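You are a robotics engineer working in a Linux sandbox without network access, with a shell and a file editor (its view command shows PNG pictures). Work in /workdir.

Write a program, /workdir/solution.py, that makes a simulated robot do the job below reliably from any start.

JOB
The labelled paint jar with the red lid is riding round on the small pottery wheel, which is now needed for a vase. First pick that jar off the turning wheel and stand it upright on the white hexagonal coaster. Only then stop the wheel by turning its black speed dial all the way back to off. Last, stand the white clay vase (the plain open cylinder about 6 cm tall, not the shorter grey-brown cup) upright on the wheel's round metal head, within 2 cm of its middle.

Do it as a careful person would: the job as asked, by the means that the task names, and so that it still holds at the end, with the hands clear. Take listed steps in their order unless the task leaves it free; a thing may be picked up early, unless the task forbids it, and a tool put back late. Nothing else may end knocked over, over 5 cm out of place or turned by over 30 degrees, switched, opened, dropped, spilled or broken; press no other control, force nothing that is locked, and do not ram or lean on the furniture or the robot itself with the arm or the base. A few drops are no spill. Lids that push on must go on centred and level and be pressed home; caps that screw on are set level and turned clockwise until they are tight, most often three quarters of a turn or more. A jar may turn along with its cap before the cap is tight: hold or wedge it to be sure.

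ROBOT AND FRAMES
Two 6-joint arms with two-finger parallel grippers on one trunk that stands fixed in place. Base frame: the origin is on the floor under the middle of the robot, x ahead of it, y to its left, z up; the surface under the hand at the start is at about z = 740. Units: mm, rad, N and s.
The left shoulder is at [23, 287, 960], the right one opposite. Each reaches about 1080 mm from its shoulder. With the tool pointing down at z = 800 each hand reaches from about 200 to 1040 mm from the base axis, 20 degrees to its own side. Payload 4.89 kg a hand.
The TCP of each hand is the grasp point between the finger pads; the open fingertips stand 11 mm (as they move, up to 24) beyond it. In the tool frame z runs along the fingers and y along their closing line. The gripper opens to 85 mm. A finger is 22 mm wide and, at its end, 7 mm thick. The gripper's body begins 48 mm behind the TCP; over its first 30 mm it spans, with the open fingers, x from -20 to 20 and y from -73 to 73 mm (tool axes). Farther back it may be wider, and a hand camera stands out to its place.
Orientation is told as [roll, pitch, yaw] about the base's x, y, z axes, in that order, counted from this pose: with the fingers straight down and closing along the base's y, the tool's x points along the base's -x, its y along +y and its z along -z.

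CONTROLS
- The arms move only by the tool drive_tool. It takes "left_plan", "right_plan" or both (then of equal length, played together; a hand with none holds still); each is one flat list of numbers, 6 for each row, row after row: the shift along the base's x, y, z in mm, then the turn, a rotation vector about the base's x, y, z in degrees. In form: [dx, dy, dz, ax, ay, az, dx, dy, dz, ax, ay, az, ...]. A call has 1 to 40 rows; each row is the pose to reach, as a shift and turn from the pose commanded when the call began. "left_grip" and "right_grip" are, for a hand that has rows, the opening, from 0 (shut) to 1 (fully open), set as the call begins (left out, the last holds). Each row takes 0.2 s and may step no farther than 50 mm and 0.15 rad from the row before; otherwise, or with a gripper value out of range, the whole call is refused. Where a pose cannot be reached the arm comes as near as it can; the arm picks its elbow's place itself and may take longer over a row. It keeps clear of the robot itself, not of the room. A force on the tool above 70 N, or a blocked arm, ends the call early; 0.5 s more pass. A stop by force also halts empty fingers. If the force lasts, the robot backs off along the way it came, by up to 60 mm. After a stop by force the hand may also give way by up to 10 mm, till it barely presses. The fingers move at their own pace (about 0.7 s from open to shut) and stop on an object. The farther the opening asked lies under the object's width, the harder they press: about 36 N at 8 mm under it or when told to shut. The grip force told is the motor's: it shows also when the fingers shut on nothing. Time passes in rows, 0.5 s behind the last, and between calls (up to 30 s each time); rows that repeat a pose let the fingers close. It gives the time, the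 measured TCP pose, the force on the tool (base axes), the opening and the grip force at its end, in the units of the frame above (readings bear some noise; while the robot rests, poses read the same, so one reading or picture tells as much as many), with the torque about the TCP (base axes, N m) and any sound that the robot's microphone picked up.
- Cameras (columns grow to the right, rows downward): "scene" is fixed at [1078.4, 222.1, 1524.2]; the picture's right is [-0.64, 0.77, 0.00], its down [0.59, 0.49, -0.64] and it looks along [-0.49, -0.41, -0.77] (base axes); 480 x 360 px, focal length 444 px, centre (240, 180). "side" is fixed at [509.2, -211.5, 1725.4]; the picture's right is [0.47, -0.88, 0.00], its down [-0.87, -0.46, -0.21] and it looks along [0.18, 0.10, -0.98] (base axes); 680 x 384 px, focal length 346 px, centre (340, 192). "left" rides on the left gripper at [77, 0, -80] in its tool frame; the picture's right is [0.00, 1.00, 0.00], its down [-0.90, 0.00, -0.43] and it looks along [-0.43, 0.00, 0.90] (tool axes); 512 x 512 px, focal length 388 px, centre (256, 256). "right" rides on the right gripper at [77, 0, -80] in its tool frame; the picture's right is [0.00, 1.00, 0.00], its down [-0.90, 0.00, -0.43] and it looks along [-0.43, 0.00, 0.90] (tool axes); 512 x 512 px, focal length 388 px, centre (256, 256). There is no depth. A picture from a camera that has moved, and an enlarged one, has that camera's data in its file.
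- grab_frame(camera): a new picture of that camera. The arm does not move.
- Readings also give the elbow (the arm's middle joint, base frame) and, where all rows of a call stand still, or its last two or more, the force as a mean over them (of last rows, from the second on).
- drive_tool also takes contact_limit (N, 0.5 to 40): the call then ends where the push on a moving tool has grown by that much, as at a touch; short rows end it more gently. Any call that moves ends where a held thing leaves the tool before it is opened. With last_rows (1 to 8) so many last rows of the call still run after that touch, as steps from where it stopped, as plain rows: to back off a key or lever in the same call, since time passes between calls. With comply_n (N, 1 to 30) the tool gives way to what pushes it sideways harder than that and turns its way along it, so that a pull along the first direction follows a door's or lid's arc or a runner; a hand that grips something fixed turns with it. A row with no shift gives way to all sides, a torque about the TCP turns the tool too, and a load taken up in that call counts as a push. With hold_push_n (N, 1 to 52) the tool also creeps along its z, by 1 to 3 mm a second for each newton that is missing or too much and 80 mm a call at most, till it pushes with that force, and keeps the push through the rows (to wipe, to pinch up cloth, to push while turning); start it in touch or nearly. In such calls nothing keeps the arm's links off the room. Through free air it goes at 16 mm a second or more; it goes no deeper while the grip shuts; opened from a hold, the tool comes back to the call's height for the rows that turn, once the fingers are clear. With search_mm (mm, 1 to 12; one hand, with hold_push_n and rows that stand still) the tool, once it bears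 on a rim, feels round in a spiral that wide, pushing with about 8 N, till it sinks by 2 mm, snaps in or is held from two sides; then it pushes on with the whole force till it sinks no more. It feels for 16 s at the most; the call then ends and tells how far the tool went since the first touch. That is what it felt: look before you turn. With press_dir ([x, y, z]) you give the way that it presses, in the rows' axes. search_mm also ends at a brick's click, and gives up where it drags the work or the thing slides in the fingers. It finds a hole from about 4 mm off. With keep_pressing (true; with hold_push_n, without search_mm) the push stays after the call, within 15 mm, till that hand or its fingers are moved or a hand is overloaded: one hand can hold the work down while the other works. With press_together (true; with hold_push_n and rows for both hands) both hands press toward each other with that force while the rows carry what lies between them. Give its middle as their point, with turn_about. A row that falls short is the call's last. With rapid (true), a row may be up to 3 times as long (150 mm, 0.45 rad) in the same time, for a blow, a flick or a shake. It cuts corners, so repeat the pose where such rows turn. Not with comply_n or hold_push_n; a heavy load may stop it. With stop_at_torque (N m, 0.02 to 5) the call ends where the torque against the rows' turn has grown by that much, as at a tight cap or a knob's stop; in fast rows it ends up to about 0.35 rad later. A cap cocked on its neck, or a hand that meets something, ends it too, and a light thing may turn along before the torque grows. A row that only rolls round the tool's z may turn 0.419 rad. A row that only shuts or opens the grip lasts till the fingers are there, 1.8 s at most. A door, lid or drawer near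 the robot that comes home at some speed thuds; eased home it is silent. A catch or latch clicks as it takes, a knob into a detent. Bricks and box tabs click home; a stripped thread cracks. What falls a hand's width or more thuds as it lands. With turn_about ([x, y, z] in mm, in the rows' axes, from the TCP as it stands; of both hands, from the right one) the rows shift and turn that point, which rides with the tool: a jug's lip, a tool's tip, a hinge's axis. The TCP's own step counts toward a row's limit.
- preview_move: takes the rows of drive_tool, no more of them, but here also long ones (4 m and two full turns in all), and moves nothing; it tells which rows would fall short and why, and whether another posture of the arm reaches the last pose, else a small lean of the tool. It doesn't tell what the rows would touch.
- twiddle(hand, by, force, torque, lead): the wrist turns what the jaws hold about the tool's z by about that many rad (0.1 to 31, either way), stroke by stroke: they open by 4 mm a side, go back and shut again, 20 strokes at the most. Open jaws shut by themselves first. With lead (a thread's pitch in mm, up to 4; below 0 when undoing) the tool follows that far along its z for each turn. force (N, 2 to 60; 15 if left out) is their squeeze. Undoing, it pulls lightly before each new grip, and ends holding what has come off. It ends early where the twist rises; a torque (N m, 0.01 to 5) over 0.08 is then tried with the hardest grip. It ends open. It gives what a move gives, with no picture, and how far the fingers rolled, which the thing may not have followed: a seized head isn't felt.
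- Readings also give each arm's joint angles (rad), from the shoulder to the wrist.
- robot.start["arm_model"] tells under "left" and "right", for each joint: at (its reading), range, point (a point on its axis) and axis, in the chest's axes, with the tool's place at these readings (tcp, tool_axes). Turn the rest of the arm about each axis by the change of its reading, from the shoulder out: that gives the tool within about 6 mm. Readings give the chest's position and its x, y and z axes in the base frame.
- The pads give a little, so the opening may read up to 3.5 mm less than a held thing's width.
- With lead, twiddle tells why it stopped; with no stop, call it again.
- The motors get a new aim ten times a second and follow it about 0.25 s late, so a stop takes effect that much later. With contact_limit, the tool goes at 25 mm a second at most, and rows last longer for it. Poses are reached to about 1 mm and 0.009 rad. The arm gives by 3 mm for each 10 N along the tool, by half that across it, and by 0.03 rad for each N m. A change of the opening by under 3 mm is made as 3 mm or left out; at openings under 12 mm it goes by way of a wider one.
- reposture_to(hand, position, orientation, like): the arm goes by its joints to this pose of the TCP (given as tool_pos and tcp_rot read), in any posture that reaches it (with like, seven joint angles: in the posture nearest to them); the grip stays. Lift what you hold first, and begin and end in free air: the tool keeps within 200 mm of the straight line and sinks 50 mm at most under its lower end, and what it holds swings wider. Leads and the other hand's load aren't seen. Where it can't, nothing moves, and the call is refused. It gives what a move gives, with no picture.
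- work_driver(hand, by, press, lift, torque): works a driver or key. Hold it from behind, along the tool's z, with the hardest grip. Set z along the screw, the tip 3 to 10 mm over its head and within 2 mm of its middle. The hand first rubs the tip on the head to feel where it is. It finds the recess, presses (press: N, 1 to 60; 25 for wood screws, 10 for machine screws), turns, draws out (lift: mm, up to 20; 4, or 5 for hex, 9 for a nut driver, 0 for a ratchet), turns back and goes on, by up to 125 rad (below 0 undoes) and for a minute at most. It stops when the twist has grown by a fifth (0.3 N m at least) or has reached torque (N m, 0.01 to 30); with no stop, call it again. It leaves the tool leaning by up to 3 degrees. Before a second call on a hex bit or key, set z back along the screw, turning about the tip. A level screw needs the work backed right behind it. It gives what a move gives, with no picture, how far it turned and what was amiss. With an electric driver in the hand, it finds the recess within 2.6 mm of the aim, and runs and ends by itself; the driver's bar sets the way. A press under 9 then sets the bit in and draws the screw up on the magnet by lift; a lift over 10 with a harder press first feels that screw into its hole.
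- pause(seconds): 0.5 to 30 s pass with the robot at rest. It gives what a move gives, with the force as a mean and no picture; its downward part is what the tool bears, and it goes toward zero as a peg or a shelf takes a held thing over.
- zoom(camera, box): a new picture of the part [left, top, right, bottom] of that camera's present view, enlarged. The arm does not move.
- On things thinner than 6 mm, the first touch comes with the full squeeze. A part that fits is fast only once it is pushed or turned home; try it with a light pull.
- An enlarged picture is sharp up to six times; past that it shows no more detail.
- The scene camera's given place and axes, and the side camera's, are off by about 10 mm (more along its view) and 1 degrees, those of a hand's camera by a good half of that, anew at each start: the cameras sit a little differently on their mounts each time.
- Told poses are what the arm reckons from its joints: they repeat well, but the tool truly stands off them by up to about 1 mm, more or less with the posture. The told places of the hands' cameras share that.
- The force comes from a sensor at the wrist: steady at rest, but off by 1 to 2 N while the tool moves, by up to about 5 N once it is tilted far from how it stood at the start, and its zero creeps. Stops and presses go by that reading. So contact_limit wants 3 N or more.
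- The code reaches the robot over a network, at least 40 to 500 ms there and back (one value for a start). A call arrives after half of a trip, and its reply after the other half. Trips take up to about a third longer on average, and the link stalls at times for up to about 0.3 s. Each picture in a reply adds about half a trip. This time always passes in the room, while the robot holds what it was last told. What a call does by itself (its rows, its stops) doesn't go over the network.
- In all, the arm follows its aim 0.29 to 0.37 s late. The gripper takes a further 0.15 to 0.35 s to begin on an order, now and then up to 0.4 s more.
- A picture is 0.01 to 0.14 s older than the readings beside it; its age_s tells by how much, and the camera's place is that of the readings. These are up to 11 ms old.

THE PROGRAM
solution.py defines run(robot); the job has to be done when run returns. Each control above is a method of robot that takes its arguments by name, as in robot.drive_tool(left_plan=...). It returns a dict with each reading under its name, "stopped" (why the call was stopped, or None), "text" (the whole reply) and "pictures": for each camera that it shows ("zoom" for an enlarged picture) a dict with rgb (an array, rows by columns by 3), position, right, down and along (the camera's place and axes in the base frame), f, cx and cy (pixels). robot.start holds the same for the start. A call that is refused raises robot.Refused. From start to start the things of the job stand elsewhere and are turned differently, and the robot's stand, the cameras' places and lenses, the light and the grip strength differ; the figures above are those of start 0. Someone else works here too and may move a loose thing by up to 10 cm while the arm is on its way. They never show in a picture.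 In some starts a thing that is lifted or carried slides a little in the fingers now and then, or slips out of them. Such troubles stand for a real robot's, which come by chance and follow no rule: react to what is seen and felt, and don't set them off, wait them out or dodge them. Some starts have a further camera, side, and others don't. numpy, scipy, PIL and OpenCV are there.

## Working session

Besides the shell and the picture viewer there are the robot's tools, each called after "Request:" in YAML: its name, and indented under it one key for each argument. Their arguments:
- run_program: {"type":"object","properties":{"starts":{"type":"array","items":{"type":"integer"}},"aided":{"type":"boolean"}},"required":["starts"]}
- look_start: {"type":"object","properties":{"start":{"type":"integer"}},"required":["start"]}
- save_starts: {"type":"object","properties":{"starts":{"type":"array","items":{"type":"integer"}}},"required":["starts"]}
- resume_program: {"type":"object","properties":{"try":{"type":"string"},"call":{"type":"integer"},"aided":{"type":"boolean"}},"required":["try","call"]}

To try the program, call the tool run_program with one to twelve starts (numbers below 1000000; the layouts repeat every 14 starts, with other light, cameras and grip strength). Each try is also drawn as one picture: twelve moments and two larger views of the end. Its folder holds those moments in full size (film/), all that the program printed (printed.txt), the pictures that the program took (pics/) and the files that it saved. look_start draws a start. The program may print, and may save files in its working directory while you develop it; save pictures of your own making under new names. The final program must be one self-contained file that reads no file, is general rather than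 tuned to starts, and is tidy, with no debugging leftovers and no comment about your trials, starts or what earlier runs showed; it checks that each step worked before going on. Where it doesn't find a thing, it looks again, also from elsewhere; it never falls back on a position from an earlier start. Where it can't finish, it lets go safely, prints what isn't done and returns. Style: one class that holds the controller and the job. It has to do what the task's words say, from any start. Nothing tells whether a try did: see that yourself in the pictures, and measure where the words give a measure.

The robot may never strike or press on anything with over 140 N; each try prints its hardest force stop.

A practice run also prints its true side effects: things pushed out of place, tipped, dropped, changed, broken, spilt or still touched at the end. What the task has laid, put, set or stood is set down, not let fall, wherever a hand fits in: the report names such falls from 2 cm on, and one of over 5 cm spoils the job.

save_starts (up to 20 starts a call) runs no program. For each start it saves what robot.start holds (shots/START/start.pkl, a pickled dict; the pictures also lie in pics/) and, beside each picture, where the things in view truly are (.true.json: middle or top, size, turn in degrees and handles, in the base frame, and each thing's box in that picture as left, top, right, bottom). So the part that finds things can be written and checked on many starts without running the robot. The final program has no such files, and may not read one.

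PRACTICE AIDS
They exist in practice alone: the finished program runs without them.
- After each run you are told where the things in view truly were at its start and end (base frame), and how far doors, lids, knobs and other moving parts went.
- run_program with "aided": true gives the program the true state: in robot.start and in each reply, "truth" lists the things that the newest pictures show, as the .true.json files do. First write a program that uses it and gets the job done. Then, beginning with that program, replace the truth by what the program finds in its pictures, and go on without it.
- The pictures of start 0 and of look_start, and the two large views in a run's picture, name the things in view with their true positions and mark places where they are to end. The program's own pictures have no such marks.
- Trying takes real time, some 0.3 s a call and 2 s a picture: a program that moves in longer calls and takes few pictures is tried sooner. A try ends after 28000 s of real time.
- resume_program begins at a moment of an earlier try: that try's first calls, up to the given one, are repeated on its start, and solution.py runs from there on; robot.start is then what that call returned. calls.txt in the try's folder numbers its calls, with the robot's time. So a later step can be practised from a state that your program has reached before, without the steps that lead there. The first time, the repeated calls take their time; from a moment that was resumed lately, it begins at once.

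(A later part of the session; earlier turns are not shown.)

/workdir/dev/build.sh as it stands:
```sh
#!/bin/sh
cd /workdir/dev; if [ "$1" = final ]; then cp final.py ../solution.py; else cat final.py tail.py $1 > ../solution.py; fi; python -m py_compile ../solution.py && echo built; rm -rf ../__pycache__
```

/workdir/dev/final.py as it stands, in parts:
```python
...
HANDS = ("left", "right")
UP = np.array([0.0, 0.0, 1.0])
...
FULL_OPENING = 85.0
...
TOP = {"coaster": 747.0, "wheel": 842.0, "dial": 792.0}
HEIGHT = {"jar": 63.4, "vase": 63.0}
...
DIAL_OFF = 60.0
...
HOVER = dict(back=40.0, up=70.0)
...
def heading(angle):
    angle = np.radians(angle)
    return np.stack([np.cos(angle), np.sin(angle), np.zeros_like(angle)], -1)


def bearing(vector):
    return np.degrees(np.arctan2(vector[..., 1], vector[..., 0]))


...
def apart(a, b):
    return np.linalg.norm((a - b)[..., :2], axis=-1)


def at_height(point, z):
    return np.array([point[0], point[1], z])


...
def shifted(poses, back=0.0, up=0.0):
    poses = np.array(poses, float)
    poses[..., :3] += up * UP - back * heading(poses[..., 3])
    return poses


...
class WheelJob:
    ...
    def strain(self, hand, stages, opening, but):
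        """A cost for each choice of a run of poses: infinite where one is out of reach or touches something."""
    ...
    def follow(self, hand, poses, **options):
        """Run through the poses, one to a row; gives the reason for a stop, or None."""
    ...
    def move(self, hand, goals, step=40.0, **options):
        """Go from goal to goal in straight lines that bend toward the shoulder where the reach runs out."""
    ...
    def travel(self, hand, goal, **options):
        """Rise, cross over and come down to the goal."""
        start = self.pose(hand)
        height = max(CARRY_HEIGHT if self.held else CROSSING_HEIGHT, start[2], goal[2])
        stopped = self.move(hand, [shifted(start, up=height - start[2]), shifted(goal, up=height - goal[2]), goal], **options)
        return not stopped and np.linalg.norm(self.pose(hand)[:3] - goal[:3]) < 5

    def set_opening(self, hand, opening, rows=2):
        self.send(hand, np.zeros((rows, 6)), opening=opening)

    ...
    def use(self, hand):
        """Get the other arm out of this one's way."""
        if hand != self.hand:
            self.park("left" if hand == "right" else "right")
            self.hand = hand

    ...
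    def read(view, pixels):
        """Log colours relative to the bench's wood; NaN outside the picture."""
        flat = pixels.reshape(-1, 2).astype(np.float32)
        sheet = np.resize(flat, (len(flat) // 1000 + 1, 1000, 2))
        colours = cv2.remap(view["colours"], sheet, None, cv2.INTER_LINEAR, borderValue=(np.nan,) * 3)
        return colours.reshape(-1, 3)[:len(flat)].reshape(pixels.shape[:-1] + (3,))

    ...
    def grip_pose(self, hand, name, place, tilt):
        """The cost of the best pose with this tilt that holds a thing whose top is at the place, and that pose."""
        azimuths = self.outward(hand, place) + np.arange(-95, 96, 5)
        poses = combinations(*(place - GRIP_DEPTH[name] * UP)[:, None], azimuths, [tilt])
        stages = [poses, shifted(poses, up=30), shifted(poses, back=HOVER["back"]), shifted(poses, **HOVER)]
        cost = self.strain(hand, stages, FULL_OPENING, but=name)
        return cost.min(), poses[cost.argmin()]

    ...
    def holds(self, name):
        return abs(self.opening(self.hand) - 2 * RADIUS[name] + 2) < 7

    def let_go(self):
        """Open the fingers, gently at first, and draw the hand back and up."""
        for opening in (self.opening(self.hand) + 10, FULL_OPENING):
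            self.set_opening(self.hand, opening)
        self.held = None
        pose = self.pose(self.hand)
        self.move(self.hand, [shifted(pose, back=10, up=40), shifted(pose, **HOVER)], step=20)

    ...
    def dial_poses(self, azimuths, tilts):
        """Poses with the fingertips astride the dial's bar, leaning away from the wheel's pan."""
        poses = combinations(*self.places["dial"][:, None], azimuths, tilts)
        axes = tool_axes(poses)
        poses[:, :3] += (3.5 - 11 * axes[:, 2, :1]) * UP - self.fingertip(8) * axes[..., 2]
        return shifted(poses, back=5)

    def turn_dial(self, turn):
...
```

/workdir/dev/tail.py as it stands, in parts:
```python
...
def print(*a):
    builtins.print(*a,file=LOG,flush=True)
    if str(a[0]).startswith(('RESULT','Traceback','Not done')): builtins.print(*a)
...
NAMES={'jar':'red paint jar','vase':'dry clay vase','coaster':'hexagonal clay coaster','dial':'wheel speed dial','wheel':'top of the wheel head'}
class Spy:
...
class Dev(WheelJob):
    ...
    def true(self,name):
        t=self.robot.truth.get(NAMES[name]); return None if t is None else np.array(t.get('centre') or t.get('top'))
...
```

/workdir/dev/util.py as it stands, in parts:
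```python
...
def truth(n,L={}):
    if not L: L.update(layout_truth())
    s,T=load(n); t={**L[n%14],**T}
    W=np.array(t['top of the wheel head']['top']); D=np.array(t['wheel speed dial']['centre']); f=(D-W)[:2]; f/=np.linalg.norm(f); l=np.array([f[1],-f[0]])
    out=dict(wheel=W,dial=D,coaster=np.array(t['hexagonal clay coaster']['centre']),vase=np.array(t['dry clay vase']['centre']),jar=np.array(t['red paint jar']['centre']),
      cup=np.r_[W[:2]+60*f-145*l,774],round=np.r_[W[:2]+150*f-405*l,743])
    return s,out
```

Request:
run_program:
  starts: [4,5,10,6]
  aided: true

```text
start 4: the program ran to its end; ended at 29 s after 9 calls; force stops 0; side effects: red paint/cap is still touched; picture: runs/014_start4/film.png
truly, at the start (base frame, mm): red paint jar middle [978.0, -69.0, 872.0], turned 82.0 degrees; hexagonal clay coaster middle [761.0, 221.0, 743.0], turned -162.0 degrees; wheel speed dial middle [902.0, -11.0, 794.0], turned to 60.0 degrees (shut 0.0, open 120.0); dry clay vase middle [703.0, 82.0, 771.0], turned -149.0 degrees; top of the wheel head top [976.0, -85.0, 842.0], turned 92.0 degrees; round clay coaster middle [583.0, -266.0, 743.0], turned -135.0 degrees; lump of soft clay middle [498.0, -379.0, 766.0]; kitchen scale tare button middle [968.0, 142.0, 759.0], slid to -0.0 (shut 0.0, open 2.0); unpainted clay star middle [723.0, -264.0, 752.0], turned -135.0 degrees; canvas board middle [513.0, -400.0, 746.0], turned -135.0 degrees; ware board middle [742.0, -170.0, 744.0], turned -135.0 degrees; damp clay bowl middle [772.0, -206.0, 762.0], turned -135.0 degrees; clay roller middle [555.0, -442.0, 765.0], turned -135.0 degrees; damp clay tile middle [762.0, -90.0, 752.0], turned -135.0 degrees
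truly, at the end (base frame, mm): red paint jar middle [948.0, -100.0, 872.0], turned 61.0 degrees; hexagonal clay coaster middle [761.0, 221.0, 743.0], turned -162.0 degrees; wheel speed dial middle [902.0, -11.0, 794.0], turned to 60.0 degrees (shut 0.0, open 120.0); dry clay vase middle [703.0, 82.0, 771.0], turned -149.0 degrees; top of the wheel head top [976.0, -85.0, 842.0], turned 34.0 degrees; red paint jar lid middle [948.0, -100.0, 899.0], turned 61.0 degrees; wheel head middle [976.0, -85.0, 838.0], turned to 13128.7 degrees (shut 0.0, open 180.0); mini pottery wheel middle [955.0, -64.0, 787.0], turned -135.0 degrees; damp clay cup middle [831.0, -145.0, 774.0], turned -135.0 degrees; water sprayer trigger middle [944.0, -286.0, 920.0], turned to -0.0 degrees (shut 0.0, open 20.0); mini pottery wheel cord middle [1087.0, -220.0, 757.0]; water sprayer middle [965.0, -308.0, 852.0], turned -45.0 degrees; mini pottery wheel plug middle [1119.0, -285.0, 852.0], turned -135.0 degrees; grinding disc middle [1177.0, -42.0, 746.0], turned -135.0 degrees; damp clay tile middle [762.0, -90.0, 752.0], turned -135.0 degrees; kitchen scale tare button middle [968.0, 142.0, 759.0], slid to -0.0 (shut 0.0, open 2.0)
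truly, parts that move: wheel speed dial turns from 0 (shut) to 120 (open) degrees: 60 at the start, 60 to 60 on the way, 60 at the end; kitchen scale tare button slides from 0 (shut) to 2 (open) mm: -0 at the start, -0 to -0 on the way, -0 at the end; wheel head turns from 0 (shut) to 180 (open) degrees: 6159.5 at the start, 6159.5 to 13128.7 on the way, 13128.7 at the end; water sprayer trigger turns from 0 (shut) to 20 (open) degrees: -0 at the start, -0 to -0 on the way, -0 at the end
RESULT trials 2

start 5: the program ran to its end; ended at 22 s after 6 calls; force stops 0; side effects: red paint is still touched; picture: runs/014_start5/film.png
truly, at the start (base frame, mm): red paint jar middle [735.0, 584.0, 872.0], turned 166.0 degrees; hexagonal clay coaster middle [370.0, 382.0, 743.0], turned 152.0 degrees; wheel speed dial middle [645.0, 580.0, 794.0], turned to 60.0 degrees (shut 0.0, open 120.0); dry clay vase middle [319.0, 619.0, 771.0], turned -59.0 degrees; top of the wheel head top [750.0, 580.0, 842.0], turned 176.0 degrees; red paint jar lid middle [735.0, 584.0, 899.0], turned 166.0 degrees; lump of soft clay middle [620.0, 34.0, 766.0]; damp clay tile middle [603.0, 425.0, 752.0], turned -90.0 degrees; wheel head middle [750.0, 580.0, 838.0], turned to 2786.3 degrees (shut 0.0, open 180.0); round clay coaster middle [600.0, 175.0, 743.0], turned -90.0 degrees; damp clay cup middle [690.0, 435.0, 774.0], turned -90.0 degrees; canvas board middle [645.0, 30.0, 746.0], turned -90.0 degrees; mini pottery wheel middle [721.0, 580.0, 787.0], turned -90.0 degrees; clay roller middle [705.0, 30.0, 765.0], turned -90.0 degrees; kitchen scale tare button middle [584.0, 735.0, 759.0], slid to -0.0 (shut 0.0, open 2.0); ware board middle [645.0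, 355.0, 744.0], turned -90.0 degrees
truly, at the end (base frame, mm): red paint jar middle [743.0, 559.0, 872.0], turned 116.0 degrees; hexagonal clay coaster middle [370.0, 382.0, 743.0], turned 152.0 degrees; wheel speed dial middle [645.0, 580.0, 794.0], turned to 60.0 degrees (shut 0.0, open 120.0); dry clay vase middle [319.0, 619.0, 771.0], turned -59.0 degrees; top of the wheel head top [750.0, 580.0, 842.0], turned -124.0 degrees; red paint jar lid middle [743.0, 559.0, 899.0], turned 116.0 degrees; wheel head middle [750.0, 580.0, 838.0], turned to 10766.1 degrees (shut 0.0, open 180.0); mini pottery wheel middle [721.0, 580.0, 787.0], turned -90.0 degrees; damp clay cup middle [690.0, 435.0, 774.0], turned -90.0 degrees; water sprayer trigger middle [869.0, 415.0, 920.0], turned to -0.0 degrees (shut 0.0, open 20.0); mini pottery wheel cord middle [924.0, 563.0, 757.0]; water sprayer middle [900.0, 415.0, 852.0], turned 0.0 degrees; mini pottery wheel plug middle [993.0, 540.0, 852.0], turned -90.0 degrees; grinding disc middle [862.0, 753.0, 746.0], turned -90.0 degrees; damp clay tile middle [603.0, 425.0, 752.0], turned -90.0 degrees; kitchen scale tare button middle [584.0, 735.0, 759.0], slid to -0.0 (shut 0.0, open 2.0)
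truly, parts that move: wheel speed dial turns from 0 (shut) to 120 (open) degrees: 60 at the start, 60 to 60 on the way, 60 at the end; wheel head turns from 0 (shut) to 180 (open) degrees: 2786.3 at the start, 2786.3 to 10766.1 on the way, 10766.1 at the end; kitchen scale tare button slides from 0 (shut) to 2 (open) mm: -0 at the start, -0 to -0 on the way, -0 at the end; water sprayer trigger turns from 0 (shut) to 20 (open) degrees: -0 at the start, -0 to -0 on the way, -0 at the end
RESULT trials 1

start 10: the program ran to its end; ended at 22 s after 6 calls; force stops 0; side effects: red paint is still touched; red paint/cap is still touched; picture: runs/014_start10/film.png
truly, at the start (base frame, mm): red paint jar middle [983.0, -71.0, 872.0], turned 64.0 degrees; hexagonal clay coaster middle [637.0, -9.0, 743.0], turned 115.0 degrees; wheel speed dial middle [902.0, -11.0, 794.0], turned to 60.0 degrees (shut 0.0, open 120.0); dry clay vase middle [784.0, 63.0, 771.0], turned 11.0 degrees; top of the wheel head top [976.0, -85.0, 842.0], turned 74.0 degrees; round clay coaster middle [583.0, -266.0, 743.0], turned -135.0 degrees; lump of soft clay middle [498.0, -379.0, 766.0]; unpainted clay star middle [723.0, -264.0, 752.0], turned -135.0 degrees; canvas board middle [513.0, -400.0, 746.0], turned -135.0 degrees; ware board middle [742.0, -170.0, 744.0], turned -135.0 degrees; damp clay bowl middle [772.0, -206.0, 762.0], turned -135.0 degrees; clay roller middle [555.0, -442.0, 765.0], turned -135.0 degrees; damp clay tile middle [762.0, -90.0, 752.0], turned -135.0 degrees; damp clay cup middle [831.0, -145.0, 774.0], turned -135.0 degrees; water bowl middle [714.0, -453.0, 768.0], turned -135.0 degrees; water sprayer trigger middle [944.0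, -286.0, 920.0], turned to -0.0 degrees (shut 0.0, open 20.0)
truly, at the end (base frame, mm): red paint jar middle [968.0, -104.0, 872.0], turned -137.0 degrees; hexagonal clay coaster middle [637.0, -9.0, 743.0], turned 115.0 degrees; wheel speed dial middle [902.0, -11.0, 794.0], turned to 60.0 degrees (shut 0.0, open 120.0); dry clay vase middle [784.0, 63.0, 771.0], turned 11.0 degrees; top of the wheel head top [976.0, -85.0, 842.0], turned -11.0 degrees; red paint jar lid middle [968.0, -104.0, 899.0], turned -137.0 degrees; wheel head middle [976.0, -85.0, 838.0], turned to 10564.3 degrees (shut 0.0, open 180.0); mini pottery wheel middle [955.0, -64.0, 787.0], turned -135.0 degrees; damp clay cup middle [831.0, -145.0, 774.0], turned -135.0 degrees; water sprayer trigger middle [944.0, -286.0, 920.0], turned to -0.0 degrees (shut 0.0, open 20.0); mini pottery wheel cord middle [1087.0, -220.0, 757.0]; water sprayer middle [965.0, -308.0, 852.0], turned -45.0 degrees; mini pottery wheel plug middle [1119.0, -285.0, 852.0], turned -135.0 degrees; grinding disc middle [1177.0, -42.0, 746.0], turned -135.0 degrees; damp clay tile middle [762.0, -90.0, 752.0], turned -135.0 degrees; kitchen scale tare button middle [968.0, 142.0, 759.0], slid to -0.0 (shut 0.0, open 2.0)
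truly, parts that move: wheel speed dial turns from 0 (shut) to 120 (open) degrees: 60 at the start, 60 to 60 on the way, 60 at the end; water sprayer trigger turns from 0 (shut) to 20 (open) degrees: -0 at the start, -0 to -0 on the way, -0 at the end; wheel head turns from 0 (shut) to 180 (open) degrees: 5795.9 at the start, 5795.9 to 10564.3 on the way, 10564.3 at the end; kitchen scale tare button slides from 0 (shut) to 2 (open) mm: -0 at the start, -0 to -0 on the way, -0 at the end
RESULT trials 1

start 6: the program ran to its end; ended at 25 s after 6 calls; force stops 0; side effects: red paint/cap is still touched; picture: runs/014_start6/film.png
truly, at the start (base frame, mm): red paint jar middle [696.0, 615.0, 872.0], turned -104.0 degrees; hexagonal clay coaster middle [377.0, 395.0, 743.0], turned -98.0 degrees; wheel speed dial middle [595.0, 630.0, 794.0], turned to 60.0 degrees (shut 0.0, open 120.0); dry clay vase middle [499.0, 606.0, 771.0], turned -168.0 degrees; top of the wheel head top [700.0, 630.0, 842.0], turned -94.0 degrees; lump of soft clay middle [570.0, 85.0, 766.0]; canvas board middle [595.0, 80.0, 746.0], turned -90.0 degrees; clay roller middle [655.0, 80.0, 765.0], turned -90.0 degrees; round clay coaster middle [550.0, 225.0, 743.0], turned -90.0 degrees
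truly, at the end (base frame, mm): red paint jar middle [666.0, 608.0, 872.0], turned 73.0 degrees; hexagonal clay coaster middle [377.0, 395.0, 743.0], turned -98.0 degrees; wheel speed dial middle [595.0, 630.0, 794.0], turned to 60.0 degrees (shut 0.0, open 120.0); dry clay vase middle [499.0, 606.0, 771.0], turned -168.0 degrees; top of the wheel head top [700.0, 630.0, 842.0], turned -63.0 degrees; wheel head middle [700.0, 630.0, 838.0], turned to 12626.7 degrees (shut 0.0, open 180.0); red paint jar lid middle [666.0, 608.0, 899.0], turned 73.0 degrees; mini pottery wheel middle [670.0, 630.0, 787.0], turned -90.0 degrees; damp clay cup middle [640.0, 485.0, 774.0], turned -90.0 degrees; water sprayer trigger middle [819.0, 465.0, 920.0], turned to -0.0 degrees (shut 0.0, open 20.0); mini pottery wheel cord middle [874.0, 613.0, 757.0]; water sprayer middle [850.0, 465.0, 852.0], turned 0.0 degrees; grinding disc middle [812.0, 803.0, 746.0], turned -90.0 degrees; damp clay tile middle [553.0, 475.0, 752.0], turned -90.0 degrees; kitchen scale tare button middle [534.0, 785.0, 759.0], slid to -0.0 (shut 0.0, open 2.0); kitchen scale middle [620.0, 840.0, 749.0], turned -90.0 degrees
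truly, parts that move: wheel speed dial turns from 0 (shut) to 120 (open) degrees: 60 at the start, 60 to 60 on the way, 60 at the end; wheel head turns from 0 (shut) to 180 (open) degrees: 7545.5 at the start, 7545.5 to 12626.7 on the way, 12626.7 at the end; water sprayer trigger turns from 0 (shut) to 20 (open) degrees: -0 at the start, -0 to -0 on the way, -0 at the end; kitchen scale tare button slides from 0 (shut) to 2 (open) mm: -0 at the start, -0 to -0 on the way, -0 at the end
RESULT trials 1
```

```bash
cd /workdir; cat > dev/tr.py <<'EOF'
import sys,glob,numpy as np
for r in sorted(glob.glob('/workdir/runs/'+sys.argv[1])):
    print(r.split('/')[-1]); line=''
    for l in open(r+'/log.txt'):
        if l.startswith('TRIAL {'):
            d=eval(l[6:]); line+=f"n{d['n']} {d['orbits'][0]:.0f}>{d['orbits'][-1]:.0f}:{d['x']:+.0f}"+(f" TILT{d['jt']}" if d['jt']>1 else '')+(f" OP{d['op']}" if not 50<d['op']<55 else '')+' | '
        elif l.startswith('TRIAL'): line+=l
    print('tilt',d['tilt'],line)
EOF
python dev/tr.py '014*'
```

```text
014_start10
tilt 40 n0 15>15:+13 | TRIAL reset failed 20.6

014_start4
tilt 40 n0 14>14:-14 | n0 15>15:-12 | TRIAL reset failed 31.8

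014_start5
tilt 40 n0 15>15:-1 | TRIAL reset failed 22.1

014_start6
tilt 40 n0 15>15:-4 | TRIAL reset failed 40.5
```

```bash
cd /workdir; cat > dev/exp24.py <<'EOF'

class Trials(Dev):
    def dial_on(self,hand):
        off = bearing(self.places["wheel"] - self.places["dial"]) + DIAL_OFF
        now=self.robot.truth[NAMES['dial']]['now']
        tilts = np.arange(25, 56, 2.5)
        stages = [self.dial_poses([a], tilts) for a in np.linspace(off, off-60, 5)]
        cost=self.strain(hand, stages+[shifted(stages[0],back=30,up=40)], 12, but="dial"); t=tilts[cost.argmin()]
        p=self.dial_poses([off-now],[t])[0]
        self.travel(hand,shifted(p,back=30,up=40),opening=24); self.move(hand,[p],step=8); self.set_opening(hand,0,rows=3)
        self.follow(hand,self.dial_poses(np.r_[np.arange(off-now,off-61,5),off-61.5,off-61.5],[t]))
        self.set_opening(hand,15); self.move(hand,[shifted(self.pose(hand),back=35,up=35)],step=15)
    def run(self):
        rng=np.random.default_rng(int(self.robot.start['left_tool_pos'][0]*10))
        self.places['wheel']=W=self.true('wheel').astype(float); self.places['dial']=at_height(self.true('dial'),TOP['dial'])
        self.places['jar']=top=W+HEIGHT['jar']*UP
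        def orbit(): return round(float(apart(self.true('jar'),W)),1)
        for k in range(N):
            n=STEPS[k%len(STEPS)]
            for tilt in (TILT,45,50):
                c,pose,hand=min([(*self.grip_pose(h,'jar',top,tilt),h) for h in HANDS],key=lambda c:c[0])
                if np.isfinite(c): break
            fw,side=heading(pose[3]),heading(pose[3]+90); e=rng.normal(0,.8); goal=pose.copy(); goal[:2]+=(e*side)[:2]
            self.use(hand); self.travel(hand,shifted(pose,**HOVER),opening=85); out=[orbit()]
            self.move(hand,[shifted(goal,back=40),goal],step=5,contact_limit=8); out.append(orbit())
            for opening in FULL_OPENING-3.3*np.arange(1,n+1):
                self.set_opening(hand,opening,rows=4); out.append(orbit())
            self.set_opening(hand,0,rows=3)
            off=self.true('jar')-self.pose(hand)[:3]; op=self.opening(hand); here=self.pose(hand)
            self.move(hand,[shifted(here,up=6)]); t=self.robot.truth[NAMES['jar']]
            print('TRIAL',dict(tilt=tilt,n=n,e=round(float(e),1),orbits=out,x=round(float(off@fw),1),jt=t['tilt'],op=op,z=t['centre'][2],dial=self.robot.truth[NAMES['dial']]['now']))
            if not self.holds('jar') or t['tilt']>15: break
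            here[:2]=(W-off)[:2]; self.move(hand,[shifted(here,up=6),here],step=10); self.let_go()
            if orbit()>10: print('TRIAL reset failed',orbit()); break
            self.turn_dial(self.robot.truth[NAMES['dial']]['now'])
            if self.robot.truth[NAMES['dial']]['now']>2: self.turn_dial(self.robot.truth[NAMES['dial']]['now'])
            self.use(hand); p=pose.copy(); p[:2]=self.true('jar')[:2]
            self.travel(hand,shifted(p,**HOVER),opening=85); self.move(hand,[p],step=15); self.set_opening(hand,0,rows=3)
            off=self.true('jar')-self.pose(hand)[:3]; p[:2]=(W-15.6*fw-off)[:2]
            self.move(hand,[p],step=5); self.let_go(); self.dial_on(hand)
        print('RESULT trials',k+1)
N=14; STEPS=[0,1,0]; TILT=42.5
def run(robot):
    j=Trials(Spy(robot))
    try: j.run()
    except Exception: print(traceback.format_exc())
EOF
dev/build.sh exp24.py
```

```text
built
```

Request:
run_program:
  starts: [4,5,10,6,2,11]
  aided: true

```text
start 4: the program ran to its end; ended at 85 s after 28 calls; force stops 0; side effects: wheel dial is still touched; picture: runs/015_start4/film.png
truly, at the start (base frame, mm): red paint jar middle [978.0, -69.0, 872.0], turned 82.0 degrees; hexagonal clay coaster middle [761.0, 221.0, 743.0], turned -162.0 degrees; wheel speed dial middle [902.0, -11.0, 794.0], turned to 60.0 degrees (shut 0.0, open 120.0); dry clay vase middle [703.0, 82.0, 771.0], turned -149.0 degrees; top of the wheel head top [976.0, -85.0, 842.0], turned 92.0 degrees; round clay coaster middle [583.0, -266.0, 743.0], turned -135.0 degrees; lump of soft clay middle [498.0, -379.0, 766.0]; kitchen scale tare button middle [968.0, 142.0, 759.0], slid to -0.0 (shut 0.0, open 2.0); unpainted clay star middle [723.0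, -264.0, 752.0], turned -135.0 degrees; canvas board middle [513.0, -400.0, 746.0], turned -135.0 degrees; ware board middle [742.0, -170.0, 744.0], turned -135.0 degrees; damp clay bowl middle [772.0, -206.0, 762.0], turned -135.0 degrees; clay roller middle [555.0, -442.0, 765.0], turned -135.0 degrees; damp clay tile middle [762.0, -90.0, 752.0], turned -135.0 degrees
truly, at the end (base frame, mm): red paint jar middle [960.0, -88.0, 872.0], turned -170.0 degrees; hexagonal clay coaster middle [761.0, 221.0, 743.0], turned -162.0 degrees; wheel speed dial middle [902.0, -11.0, 794.0], turned to 0.1 degrees (shut 0.0, open 120.0); dry clay vase middle [703.0, 82.0, 771.0], turned -149.0 degrees; top of the wheel head top [976.0, -85.0, 842.0], turned -4.0 degrees; mini pottery wheel middle [955.0, -64.0, 787.0], turned -135.0 degrees; wheel head middle [976.0, -85.0, 838.0], turned to 19210.9 degrees (shut 0.0, open 180.0); red paint jar lid middle [960.0, -88.0, 899.0], turned -170.0 degrees; damp clay cup middle [831.0, -145.0, 774.0], turned -135.0 degrees; damp clay tile middle [762.0, -90.0, 752.0], turned -135.0 degrees; kitchen scale tare button middle [968.0, 142.0, 759.0], slid to -0.0 (shut 0.0, open 2.0); ware board middle [742.0, -170.0, 744.0], turned -135.0 degrees; damp clay bowl middle [772.0, -206.0, 762.0], turned -135.0 degrees; kitchen scale middle [1068.0, 120.0, 749.0], turned -135.0 degrees; water sprayer trigger middle [944.0, -286.0, 920.0], turned to -0.0 degrees (shut 0.0, open 20.0); mini pottery wheel cord middle [1087.0, -220.0, 757.0]
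truly, parts that move: wheel speed dial turns from 0 (shut) to 120 (open) degrees: 60 at the start, -0 to 60 on the way, 0.1 at the end; kitchen scale tare button slides from 0 (shut) to 2 (open) mm: -0 at the start, -0 to -0 on the way, -0 at the end; wheel head turns from 0 (shut) to 180 (open) degrees: 6083.9 at the start, 6083.9 to 19210.9 on the way, 19210.9 at the end; water sprayer trigger turns from 0 (shut) to 20 (open) degrees: -0 at the start, -0 to -0 on the way, -0 at the end
Traceback (most recent call last):
  File "solution.py", line 885, in run
    try: j.run()
         ~~~~~^^
  File "solution.py", line 880, in run
    self.move(hand,[p],step=5); self.let_go(); self.dial_on(hand)
                                               ~~~~~~~~~~~~^^^^^^
  File "solution.py", line 851, in dial_on
    self.follow(hand,self.dial_poses(np.r_[np.arange(off-now,off-61,5),off-61.5,off-61.5],[t]))
    ~~~~~~~~~~~^^^^^^^^^^^^^^^^^^^^^^^^^^^^^^^^^^^^^^^^^^^^^^^^^^^^^^^^^^^^^^^^^^^^^^^^^^^^^^^^
  File "solution.py", line 204, in follow
    stopped = self.send(hand, np.hstack([part[:, :3] - position, turns]), **options)
  File "solution.py", line 196, in send
    self.state = self.robot.drive_tool(**{hand + "_plan": np.ravel(rows).tolist()}, **options)
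                 ~~~~~~~~~~~~~~~~~~~~~^^^^^^^^^^^^^^^^^^^^^^^^^^^^^^^^^^^^^^^^^^^^^^^^^^^^^^^^
  File "solution.py", line 795, in call
    o=getattr(s._r,k)(**kw); s.n+=1
Refused: row 1 steps farther than a row can; nothing moved

start 5: the program ran to its end; ended at 29 s after 9 calls; force stops 0; side effects: red paint tipped; picture: runs/015_start5/film.png
truly, at the start (base frame, mm): red paint jar middle [735.0, 584.0, 872.0], turned 166.0 degrees; hexagonal clay coaster middle [370.0, 382.0, 743.0], turned 152.0 degrees; wheel speed dial middle [645.0, 580.0, 794.0], turned to 60.0 degrees (shut 0.0, open 120.0); dry clay vase middle [319.0, 619.0, 771.0], turned -59.0 degrees; top of the wheel head top [750.0, 580.0, 842.0], turned 176.0 degrees; red paint jar lid middle [735.0, 584.0, 899.0], turned 166.0 degrees; lump of soft clay middle [620.0, 34.0, 766.0]; damp clay tile middle [603.0, 425.0, 752.0], turned -90.0 degrees; wheel head middle [750.0, 580.0, 838.0], turned to 2786.3 degrees (shut 0.0, open 180.0); round clay coaster middle [600.0, 175.0, 743.0], turned -90.0 degrees; damp clay cup middle [690.0, 435.0, 774.0], turned -90.0 degrees; canvas board middle [645.0, 30.0, 746.0], turned -90.0 degrees; mini pottery wheel middle [721.0, 580.0, 787.0], turned -90.0 degrees; clay roller middle [705.0, 30.0, 765.0], turned -90.0 degrees; kitchen scale tare button middle [584.0, 735.0, 759.0], slid to -0.0 (shut 0.0, open 2.0); ware board middle [645.0, 355.0, 744.0], turned -90.0 degrees
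truly, at the end (base frame, mm): red paint jar middle [837.0, 428.0, 767.0], turned -37.0 degrees; hexagonal clay coaster middle [370.0, 382.0, 743.0], turned 152.0 degrees; wheel speed dial middle [645.0, 580.0, 794.0], turned to 60.0 degrees (shut 0.0, open 120.0); dry clay vase middle [319.0, 619.0, 771.0], turned -59.0 degrees; top of the wheel head top [750.0, 580.0, 842.0], turned -69.0 degrees; wheel head middle [750.0, 580.0, 838.0], turned to 13341.5 degrees (shut 0.0, open 180.0); mini pottery wheel middle [721.0, 580.0, 787.0], turned -90.0 degrees; water sprayer trigger middle [870.0, 415.0, 920.0], turned to -0.0 degrees (shut 0.0, open 20.0); damp clay cup middle [681.0, 429.0, 774.0], turned -86.0 degrees; red paint jar lid middle [821.0, 406.0, 767.0], turned -37.0 degrees; damp clay tile middle [603.0, 425.0, 752.0], turned -90.0 degrees; water sprayer middle [900.0, 415.0, 852.0], turned 0.0 degrees; mini pottery wheel cord middle [924.0, 563.0, 757.0]; kitchen scale tare button middle [584.0, 735.0, 759.0], slid to -0.0 (shut 0.0, open 2.0); damp clay bowl middle [692.0, 350.0, 762.0], turned -90.0 degrees; mini pottery wheel plug middle [993.0, 540.0, 852.0], turned -90.0 degrees
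truly, parts that move: wheel speed dial turns from 0 (shut) to 120 (open) degrees: 60 at the start, 60 to 60 on the way, 60 at the end; wheel head turns from 0 (shut) to 180 (open) degrees: 2786.3 at the start, 2786.3 to 13341.5 on the way, 13341.5 at the end; kitchen scale tare button slides from 0 (shut) to 2 (open) mm: -0 at the start, -0 to -0 on the way, -0 at the end; water sprayer trigger turns from 0 (shut) to 20 (open) degrees: -0 at the start, -0 to -0 on the way, -0 at the end
RESULT trials 1

start 10: the program ran to its end; ended at 97 s after 34 calls; force stops 0; side effects: wheel dial is still touched; picture: runs/015_start10/film.png
truly, at the start (base frame, mm): red paint jar middle [983.0, -71.0, 872.0], turned 64.0 degrees; hexagonal clay coaster middle [637.0, -9.0, 743.0], turned 115.0 degrees; wheel speed dial middle [902.0, -11.0, 794.0], turned to 60.0 degrees (shut 0.0, open 120.0); dry clay vase middle [784.0, 63.0, 771.0], turned 11.0 degrees; top of the wheel head top [976.0, -85.0, 842.0], turned 74.0 degrees; round clay coaster middle [583.0, -266.0, 743.0], turned -135.0 degrees; lump of soft clay middle [498.0, -379.0, 766.0]; unpainted clay star middle [723.0, -264.0, 752.0], turned -135.0 degrees; canvas board middle [513.0, -400.0, 746.0], turned -135.0 degrees; ware board middle [742.0, -170.0, 744.0], turned -135.0 degrees; damp clay bowl middle [772.0, -206.0, 762.0], turned -135.0 degrees; clay roller middle [555.0, -442.0, 765.0], turned -135.0 degrees; damp clay tile middle [762.0, -90.0, 752.0], turned -135.0 degrees; damp clay cup middle [831.0, -145.0, 774.0], turned -135.0 degrees; water bowl middle [714.0, -453.0, 768.0], turned -135.0 degrees; water sprayer trigger middle [944.0, -286.0, 920.0], turned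 to -0.0 degrees (shut 0.0, open 20.0)
truly, at the end (base frame, mm): red paint jar middle [961.0, -88.0, 872.0], turned 108.0 degrees; hexagonal clay coaster middle [637.0, -9.0, 743.0], turned 115.0 degrees; wheel speed dial middle [902.0, -10.0, 794.0], turned to -0.0 degrees (shut 0.0, open 120.0); dry clay vase middle [762.0, -3.0, 771.0], turned 45.0 degrees; top of the wheel head top [976.0, -84.0, 842.0], turned 14.0 degrees; mini pottery wheel middle [955.0, -63.0, 787.0], turned -135.0 degrees; wheel head middle [976.0, -84.0, 838.0], turned to 23909.4 degrees (shut 0.0, open 180.0); red paint jar lid middle [961.0, -88.0, 899.0], turned 108.0 degrees; damp clay cup middle [831.0, -146.0, 774.0], turned -135.0 degrees; damp clay tile middle [763.0, -91.0, 752.0], turned -135.0 degrees; kitchen scale tare button middle [968.0, 142.0, 759.0], slid to -0.0 (shut 0.0, open 2.0); ware board middle [743.0, -171.0, 744.0], turned -135.0 degrees; damp clay bowl middle [772.0, -207.0, 762.0], turned -135.0 degrees; kitchen scale middle [1068.0, 120.0, 749.0], turned -135.0 degrees; water sprayer trigger middle [944.0, -286.0, 920.0], turned to -0.0 degrees (shut 0.0, open 20.0); mini pottery wheel cord middle [1087.0, -220.0, 757.0]
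truly, parts that move: wheel speed dial turns from 0 (shut) to 120 (open) degrees: 60 at the start, -0 to 60.2 on the way, -0 at the end; water sprayer trigger turns from 0 (shut) to 20 (open) degrees: -0 at the start, -0 to -0 on the way, -0 at the end; wheel head turns from 0 (shut) to 180 (open) degrees: 5911.1 at the start, 5911.1 to 23910 on the way, 23909.4 at the end; kitchen scale tare button slides from 0 (shut) to 2 (open) mm: -0 at the start, -0 to -0 on the way, -0 at the end
Traceback (most recent call last):
  File "solution.py", line 885, in run
    try: j.run()
         ~~~~~^^
  File "solution.py", line 880, in run
    self.move(hand,[p],step=5); self.let_go(); self.dial_on(hand)
                                               ~~~~~~~~~~~~^^^^^^
  File "solution.py", line 851, in dial_on
    self.follow(hand,self.dial_poses(np.r_[np.arange(off-now,off-61,5),off-61.5,off-61.5],[t]))
    ~~~~~~~~~~~^^^^^^^^^^^^^^^^^^^^^^^^^^^^^^^^^^^^^^^^^^^^^^^^^^^^^^^^^^^^^^^^^^^^^^^^^^^^^^^^
  File "solution.py", line 204, in follow
    stopped = self.send(hand, np.hstack([part[:, :3] - position, turns]), **options)
  File "solution.py", line 196, in send
    self.state = self.robot.drive_tool(**{hand + "_plan": np.ravel(rows).tolist()}, **options)
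                 ~~~~~~~~~~~~~~~~~~~~~^^^^^^^^^^^^^^^^^^^^^^^^^^^^^^^^^^^^^^^^^^^^^^^^^^^^^^^^
  File "solution.py", line 795, in call
    o=getattr(s._r,k)(**kw); s.n+=1
Refused: row 1 steps farther than a row can; nothing moved

start 6: the program ran to its end; ended at 79 s after 26 calls; force stops 0; side effects: wheel dial is still touched; picture: runs/015_start6/film.png
truly, at the start (base frame, mm): red paint jar middle [696.0, 615.0, 872.0], turned -104.0 degrees; hexagonal clay coaster middle [377.0, 395.0, 743.0], turned -98.0 degrees; wheel speed dial middle [595.0, 630.0, 794.0], turned to 60.0 degrees (shut 0.0, open 120.0); dry clay vase middle [499.0, 606.0, 771.0], turned -168.0 degrees; top of the wheel head top [700.0, 630.0, 842.0], turned -94.0 degrees; lump of soft clay middle [570.0, 85.0, 766.0]; canvas board middle [595.0, 80.0, 746.0], turned -90.0 degrees; clay roller middle [655.0, 80.0, 765.0], turned -90.0 degrees; round clay coaster middle [550.0, 225.0, 743.0], turned -90.0 degrees
truly, at the end (base frame, mm): red paint jar middle [687.0, 622.0, 872.0], turned -132.0 degrees; hexagonal clay coaster middle [377.0, 395.0, 743.0], turned -98.0 degrees; wheel speed dial middle [595.0, 630.0, 794.0], turned to 0.0 degrees (shut 0.0, open 120.0); dry clay vase middle [499.0, 606.0, 771.0], turned -168.0 degrees; top of the wheel head top [700.0, 630.0, 842.0], turned -60.0 degrees; mini pottery wheel middle [670.0, 630.0, 787.0], turned -90.0 degrees; wheel head middle [700.0, 630.0, 838.0], turned to 19109.8 degrees (shut 0.0, open 180.0); red paint jar lid middle [687.0, 622.0, 899.0], turned -132.0 degrees; damp clay cup middle [640.0, 485.0, 774.0], turned -90.0 degrees; damp clay tile middle [553.0, 475.0, 752.0], turned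 -90.0 degrees; kitchen scale tare button middle [534.0, 785.0, 759.0], slid to -0.0 (shut 0.0, open 2.0); ware board middle [595.0, 405.0, 744.0], turned -90.0 degrees; damp clay bowl middle [642.0, 400.0, 762.0], turned -90.0 degrees; kitchen scale middle [620.0, 840.0, 749.0], turned -90.0 degrees; water sprayer trigger middle [819.0, 465.0, 920.0], turned to -0.0 degrees (shut 0.0, open 20.0); unpainted clay star middle [648.0, 324.0, 752.0], turned -90.0 degrees
truly, parts that move: wheel speed dial turns from 0 (shut) to 120 (open) degrees: 60 at the start, -0 to 60.7 on the way, 0 at the end; wheel head turns from 0 (shut) to 180 (open) degrees: 7541.9 at the start, 7541.9 to 19109.8 on the way, 19109.8 at the end; water sprayer trigger turns from 0 (shut) to 20 (open) degrees: -0 at the start, -0 to -0 on the way, -0 at the end; kitchen scale tare button slides from 0 (shut) to 2 (open) mm: -0 at the start, -0 to -0 on the way, -0 at the end
Traceback (most recent call last):
  File "solution.py", line 885, in run
    try: j.run()
         ~~~~~^^
  File "solution.py", line 880, in run
    self.move(hand,[p],step=5); self.let_go(); self.dial_on(hand)
                                               ~~~~~~~~~~~~^^^^^^
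  File "solution.py", line 851, in dial_on
    self.follow(hand,self.dial_poses(np.r_[np.arange(off-now,off-61,5),off-61.5,off-61.5],[t]))
    ~~~~~~~~~~~^^^^^^^^^^^^^^^^^^^^^^^^^^^^^^^^^^^^^^^^^^^^^^^^^^^^^^^^^^^^^^^^^^^^^^^^^^^^^^^^
  File "solution.py", line 204, in follow
    stopped = self.send(hand, np.hstack([part[:, :3] - position, turns]), **options)
  File "solution.py", line 196, in send
    self.state = self.robot.drive_tool(**{hand + "_plan": np.ravel(rows).tolist()}, **options)
                 ~~~~~~~~~~~~~~~~~~~~~^^^^^^^^^^^^^^^^^^^^^^^^^^^^^^^^^^^^^^^^^^^^^^^^^^^^^^^^
  File "solution.py", line 795, in call
    o=getattr(s._r,k)(**kw); s.n+=1
Refused: row 1 steps farther than a row can; nothing moved

start 2: the program ran to its end; ended at 69 s after 26 calls; force stops 0; side effects: wheel dial is still touched; picture: runs/015_start2/film.png
truly, at the start (base frame, mm): red paint jar middle [686.0, 586.0, 872.0], turned 159.0 degrees; hexagonal clay coaster middle [324.0, 312.0, 743.0], turned -161.0 degrees; wheel speed dial middle [595.0, 580.0, 794.0], turned to 60.0 degrees (shut 0.0, open 120.0); dry clay vase middle [489.0, 608.0, 771.0], turned -36.0 degrees; top of the wheel head top [700.0, 580.0, 842.0], turned 169.0 degrees; red paint jar lid middle [686.0, 586.0, 899.0], turned 159.0 degrees; lump of soft clay middle [570.0, 34.0, 766.0]; wheel head middle [700.0, 580.0, 838.0], turned to 2779.1 degrees (shut 0.0, open 180.0); clay roller middle [655.0, 30.0, 765.0], turned -90.0 degrees; canvas board middle [595.0, 30.0, 746.0], turned -90.0 degrees; damp clay tile middle [553.0, 425.0, 752.0], turned -90.0 degrees; damp clay cup middle [640.0, 435.0, 774.0], turned -90.0 degrees; mini pottery wheel middle [671.0, 580.0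, 787.0], turned -90.0 degrees; round clay coaster middle [550.0, 175.0, 743.0], turned -90.0 degrees; kitchen scale tare button middle [534.0, 735.0, 759.0], slid to -0.0 (shut 0.0, open 2.0); ware board middle [595.0, 355.0, 744.0], turned -90.0 degrees
truly, at the end (base frame, mm): red paint jar middle [686.0, 573.0, 872.0], turned 133.0 degrees; hexagonal clay coaster middle [324.0, 312.0, 743.0], turned -161.0 degrees; wheel speed dial middle [595.0, 580.0, 794.0], turned to -0.0 degrees (shut 0.0, open 120.0); dry clay vase middle [489.0, 608.0, 771.0], turned -36.0 degrees; top of the wheel head top [700.0, 580.0, 842.0], turned -84.0 degrees; mini pottery wheel middle [671.0, 580.0, 787.0], turned -90.0 degrees; wheel head middle [700.0, 580.0, 838.0], turned to 16205.7 degrees (shut 0.0, open 180.0); red paint jar lid middle [686.0, 573.0, 899.0], turned 133.0 degrees; damp clay cup middle [640.0, 435.0, 774.0], turned -90.0 degrees; damp clay tile middle [553.0, 425.0, 752.0], turned -90.0 degrees; kitchen scale tare button middle [534.0, 735.0, 759.0], slid to -0.0 (shut 0.0, open 2.0); ware board middle [595.0, 355.0, 744.0], turned -90.0 degrees; damp clay bowl middle [642.0, 350.0, 762.0], turned -90.0 degrees; kitchen scale middle [620.0, 790.0, 749.0], turned -90.0 degrees; water sprayer trigger middle [819.0, 415.0, 920.0], turned to -0.0 degrees (shut 0.0, open 20.0); unpainted clay star middle [648.0, 274.0, 752.0], turned -90.0 degrees
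truly, parts that move: wheel speed dial turns from 0 (shut) to 120 (open) degrees: 60 at the start, -0 to 60 on the way, -0 at the end; wheel head turns from 0 (shut) to 180 (open) degrees: 2779.1 at the start, 2779.1 to 16205.7 on the way, 16205.7 at the end; kitchen scale tare button slides from 0 (shut) to 2 (open) mm: -0 at the start, -0 to -0 on the way, -0 at the end; water sprayer trigger turns from 0 (shut) to 20 (open) degrees: -0 at the start, -0 to -0 on the way, -0 at the end
Traceback (most recent call last):
  File "solution.py", line 885, in run
    try: j.run()
         ~~~~~^^
  File "solution.py", line 880, in run
    self.move(hand,[p],step=5); self.let_go(); self.dial_on(hand)
                                               ~~~~~~~~~~~~^^^^^^
  File "solution.py", line 851, in dial_on
    self.follow(hand,self.dial_poses(np.r_[np.arange(off-now,off-61,5),off-61.5,off-61.5],[t]))
    ~~~~~~~~~~~^^^^^^^^^^^^^^^^^^^^^^^^^^^^^^^^^^^^^^^^^^^^^^^^^^^^^^^^^^^^^^^^^^^^^^^^^^^^^^^^
  File "solution.py", line 204, in follow
    stopped = self.send(hand, np.hstack([part[:, :3] - position, turns]), **options)
  File "solution.py", line 196, in send
    self.state = self.robot.drive_tool(**{hand + "_plan": np.ravel(rows).tolist()}, **options)
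                 ~~~~~~~~~~~~~~~~~~~~~^^^^^^^^^^^^^^^^^^^^^^^^^^^^^^^^^^^^^^^^^^^^^^^^^^^^^^^^
  File "solution.py", line 795, in call
    o=getattr(s._r,k)(**kw); s.n+=1
Refused: row 1 steps farther than a row can; nothing moved

start 11: the program ran to its end; ended at 87 s after 28 calls; force stops 0; side effects: wheel dial is still touched; picture: runs/015_start11/film.png
truly, at the start (base frame, mm): red paint jar middle [985.0, -72.0, 872.0], turned 57.0 degrees; hexagonal clay coaster middle [508.0, -68.0, 743.0], turned -90.0 degrees; wheel speed dial middle [902.0, -11.0, 794.0], turned to 60.0 degrees (shut 0.0, open 120.0); dry clay vase middle [617.0, 164.0, 771.0], turned 90.0 degrees; top of the wheel head top [976.0, -85.0, 842.0], turned 67.0 degrees; round clay coaster middle [583.0, -266.0, 743.0], turned -135.0 degrees; lump of soft clay middle [498.0, -379.0, 766.0]; unpainted clay star middle [723.0, -264.0, 752.0], turned -135.0 degrees; ware board middle [742.0, -170.0, 744.0], turned -135.0 degrees; damp clay bowl middle [772.0, -206.0, 762.0], turned -135.0 degrees; canvas board middle [513.0, -400.0, 746.0], turned -135.0 degrees; clay roller middle [555.0, -442.0, 765.0], turned -135.0 degrees; damp clay tile middle [762.0, -90.0, 752.0], turned -135.0 degrees; damp clay cup middle [831.0, -145.0, 774.0], turned -135.0 degrees; water bowl middle [714.0, -453.0, 768.0], turned -135.0 degrees; water sprayer trigger middle [944.0, -286.0, 920.0], turned to -0.0 degrees (shut 0.0, open 20.0)
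truly, at the end (base frame, mm): red paint jar middle [961.0, -88.0, 872.0], turned 178.0 degrees; hexagonal clay coaster middle [508.0, -68.0, 743.0], turned -90.0 degrees; wheel speed dial middle [902.0, -11.0, 794.0], turned to 0.0 degrees (shut 0.0, open 120.0); dry clay vase middle [617.0, 164.0, 771.0], turned 90.0 degrees; top of the wheel head top [976.0, -85.0, 842.0], turned 146.0 degrees; mini pottery wheel middle [955.0, -64.0, 787.0], turned -135.0 degrees; wheel head middle [976.0, -85.0, 838.0], turned to 19360.8 degrees (shut 0.0, open 180.0); red paint jar lid middle [961.0, -88.0, 899.0], turned 178.0 degrees; damp clay cup middle [831.0, -145.0, 774.0], turned -135.0 degrees; damp clay tile middle [762.0, -90.0, 752.0], turned -135.0 degrees; kitchen scale tare button middle [968.0, 142.0, 759.0], slid to -0.0 (shut 0.0, open 2.0); ware board middle [742.0, -170.0, 744.0], turned -135.0 degrees; damp clay bowl middle [772.0, -206.0, 762.0], turned -135.0 degrees; kitchen scale middle [1068.0, 120.0, 749.0], turned -135.0 degrees; water sprayer trigger middle [944.0, -286.0, 920.0], turned to -0.0 degrees (shut 0.0, open 20.0); unpainted clay star middle [723.0, -264.0, 752.0], turned -135.0 degrees
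truly, parts that move: wheel speed dial turns from 0 (shut) to 120 (open) degrees: 60 at the start, -0 to 60 on the way, 0 at the end; water sprayer trigger turns from 0 (shut) to 20 (open) degrees: -0 at the start, -0 to -0 on the way, -0 at the end; wheel head turns from 0 (shut) to 180 (open) degrees: 5738.3 at the start, 5738.3 to 19360.9 on the way, 19360.8 at the end; kitchen scale tare button slides from 0 (shut) to 2 (open) mm: -0 at the start, -0 to -0 on the way, -0 at the end
Traceback (most recent call last):
  File "solution.py", line 885, in run
    try: j.run()
         ~~~~~^^
  File "solution.py", line 880, in run
    self.move(hand,[p],step=5); self.let_go(); self.dial_on(hand)
                                               ~~~~~~~~~~~~^^^^^^
  File "solution.py", line 851, in dial_on
    self.follow(hand,self.dial_poses(np.r_[np.arange(off-now,off-61,5),off-61.5,off-61.5],[t]))
    ~~~~~~~~~~~^^^^^^^^^^^^^^^^^^^^^^^^^^^^^^^^^^^^^^^^^^^^^^^^^^^^^^^^^^^^^^^^^^^^^^^^^^^^^^^^
  File "solution.py", line 204, in follow
    stopped = self.send(hand, np.hstack([part[:, :3] - position, turns]), **options)
  File "solution.py", line 196, in send
    self.state = self.robot.drive_tool(**{hand + "_plan": np.ravel(rows).tolist()}, **options)
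                 ~~~~~~~~~~~~~~~~~~~~~^^^^^^^^^^^^^^^^^^^^^^^^^^^^^^^^^^^^^^^^^^^^^^^^^^^^^^^^
  File "solution.py", line 795, in call
    o=getattr(s._r,k)(**kw); s.n+=1
Refused: row 1 steps farther than a row can; nothing moved
```

```bash
cd /workdir; python dev/tr.py '015*'; grep -h TRIAL runs/015_start4/log.txt | head -5
```

```text
015_start10
tilt 42.5 n0 15>15:+5 | 
015_start11
tilt 42.5 n0 16>15:+6 | 
015_start2
tilt 42.5 n0 16>13:-10 | 
015_start4
tilt 42.5 n0 16>15:+12 | 
015_start5
tilt 42.5 n0 15>14:-2 | TRIAL reset failed 175.1

015_start6
tilt 42.5 n0 16>14:+6 | 
TRIAL {'tilt': 42.5, 'n': 0, 'e': 0.3, 'orbits': [16.0, 15.0], 'x': 12.2, 'jt': 0, 'op': 52.5, 'z': 878.0, 'dial': 60.0}
```

```bash
cd /workdir; python - <<'EOF'
s=open('dev/exp24.py').read()
s=s.replace("np.arange(off-now,off-61,5)","np.arange(off-now,off-61,-5)")
s=s.replace("self.move(hand,[shifted(here,up=6),here],step=10); self.let_go()","self.move(hand,[shifted(here,up=6),here],step=10); self.set_opening(hand,85); self.move(hand,[shifted(here,up=40,back=10),shifted(here,**HOVER)],step=20)")
s=s.replace("STEPS=[0,1,0]","STEPS=[0]").replace("N=14","N=16")
s=s.replace("except Exception: print(traceback.format_exc())","except Exception as e: print('RESULT',repr(e)); print(' '+traceback.format_exc())")
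open('dev/exp24.py','w').write(s)
EOF
dev/build.sh exp24.py
```

```text
built
```

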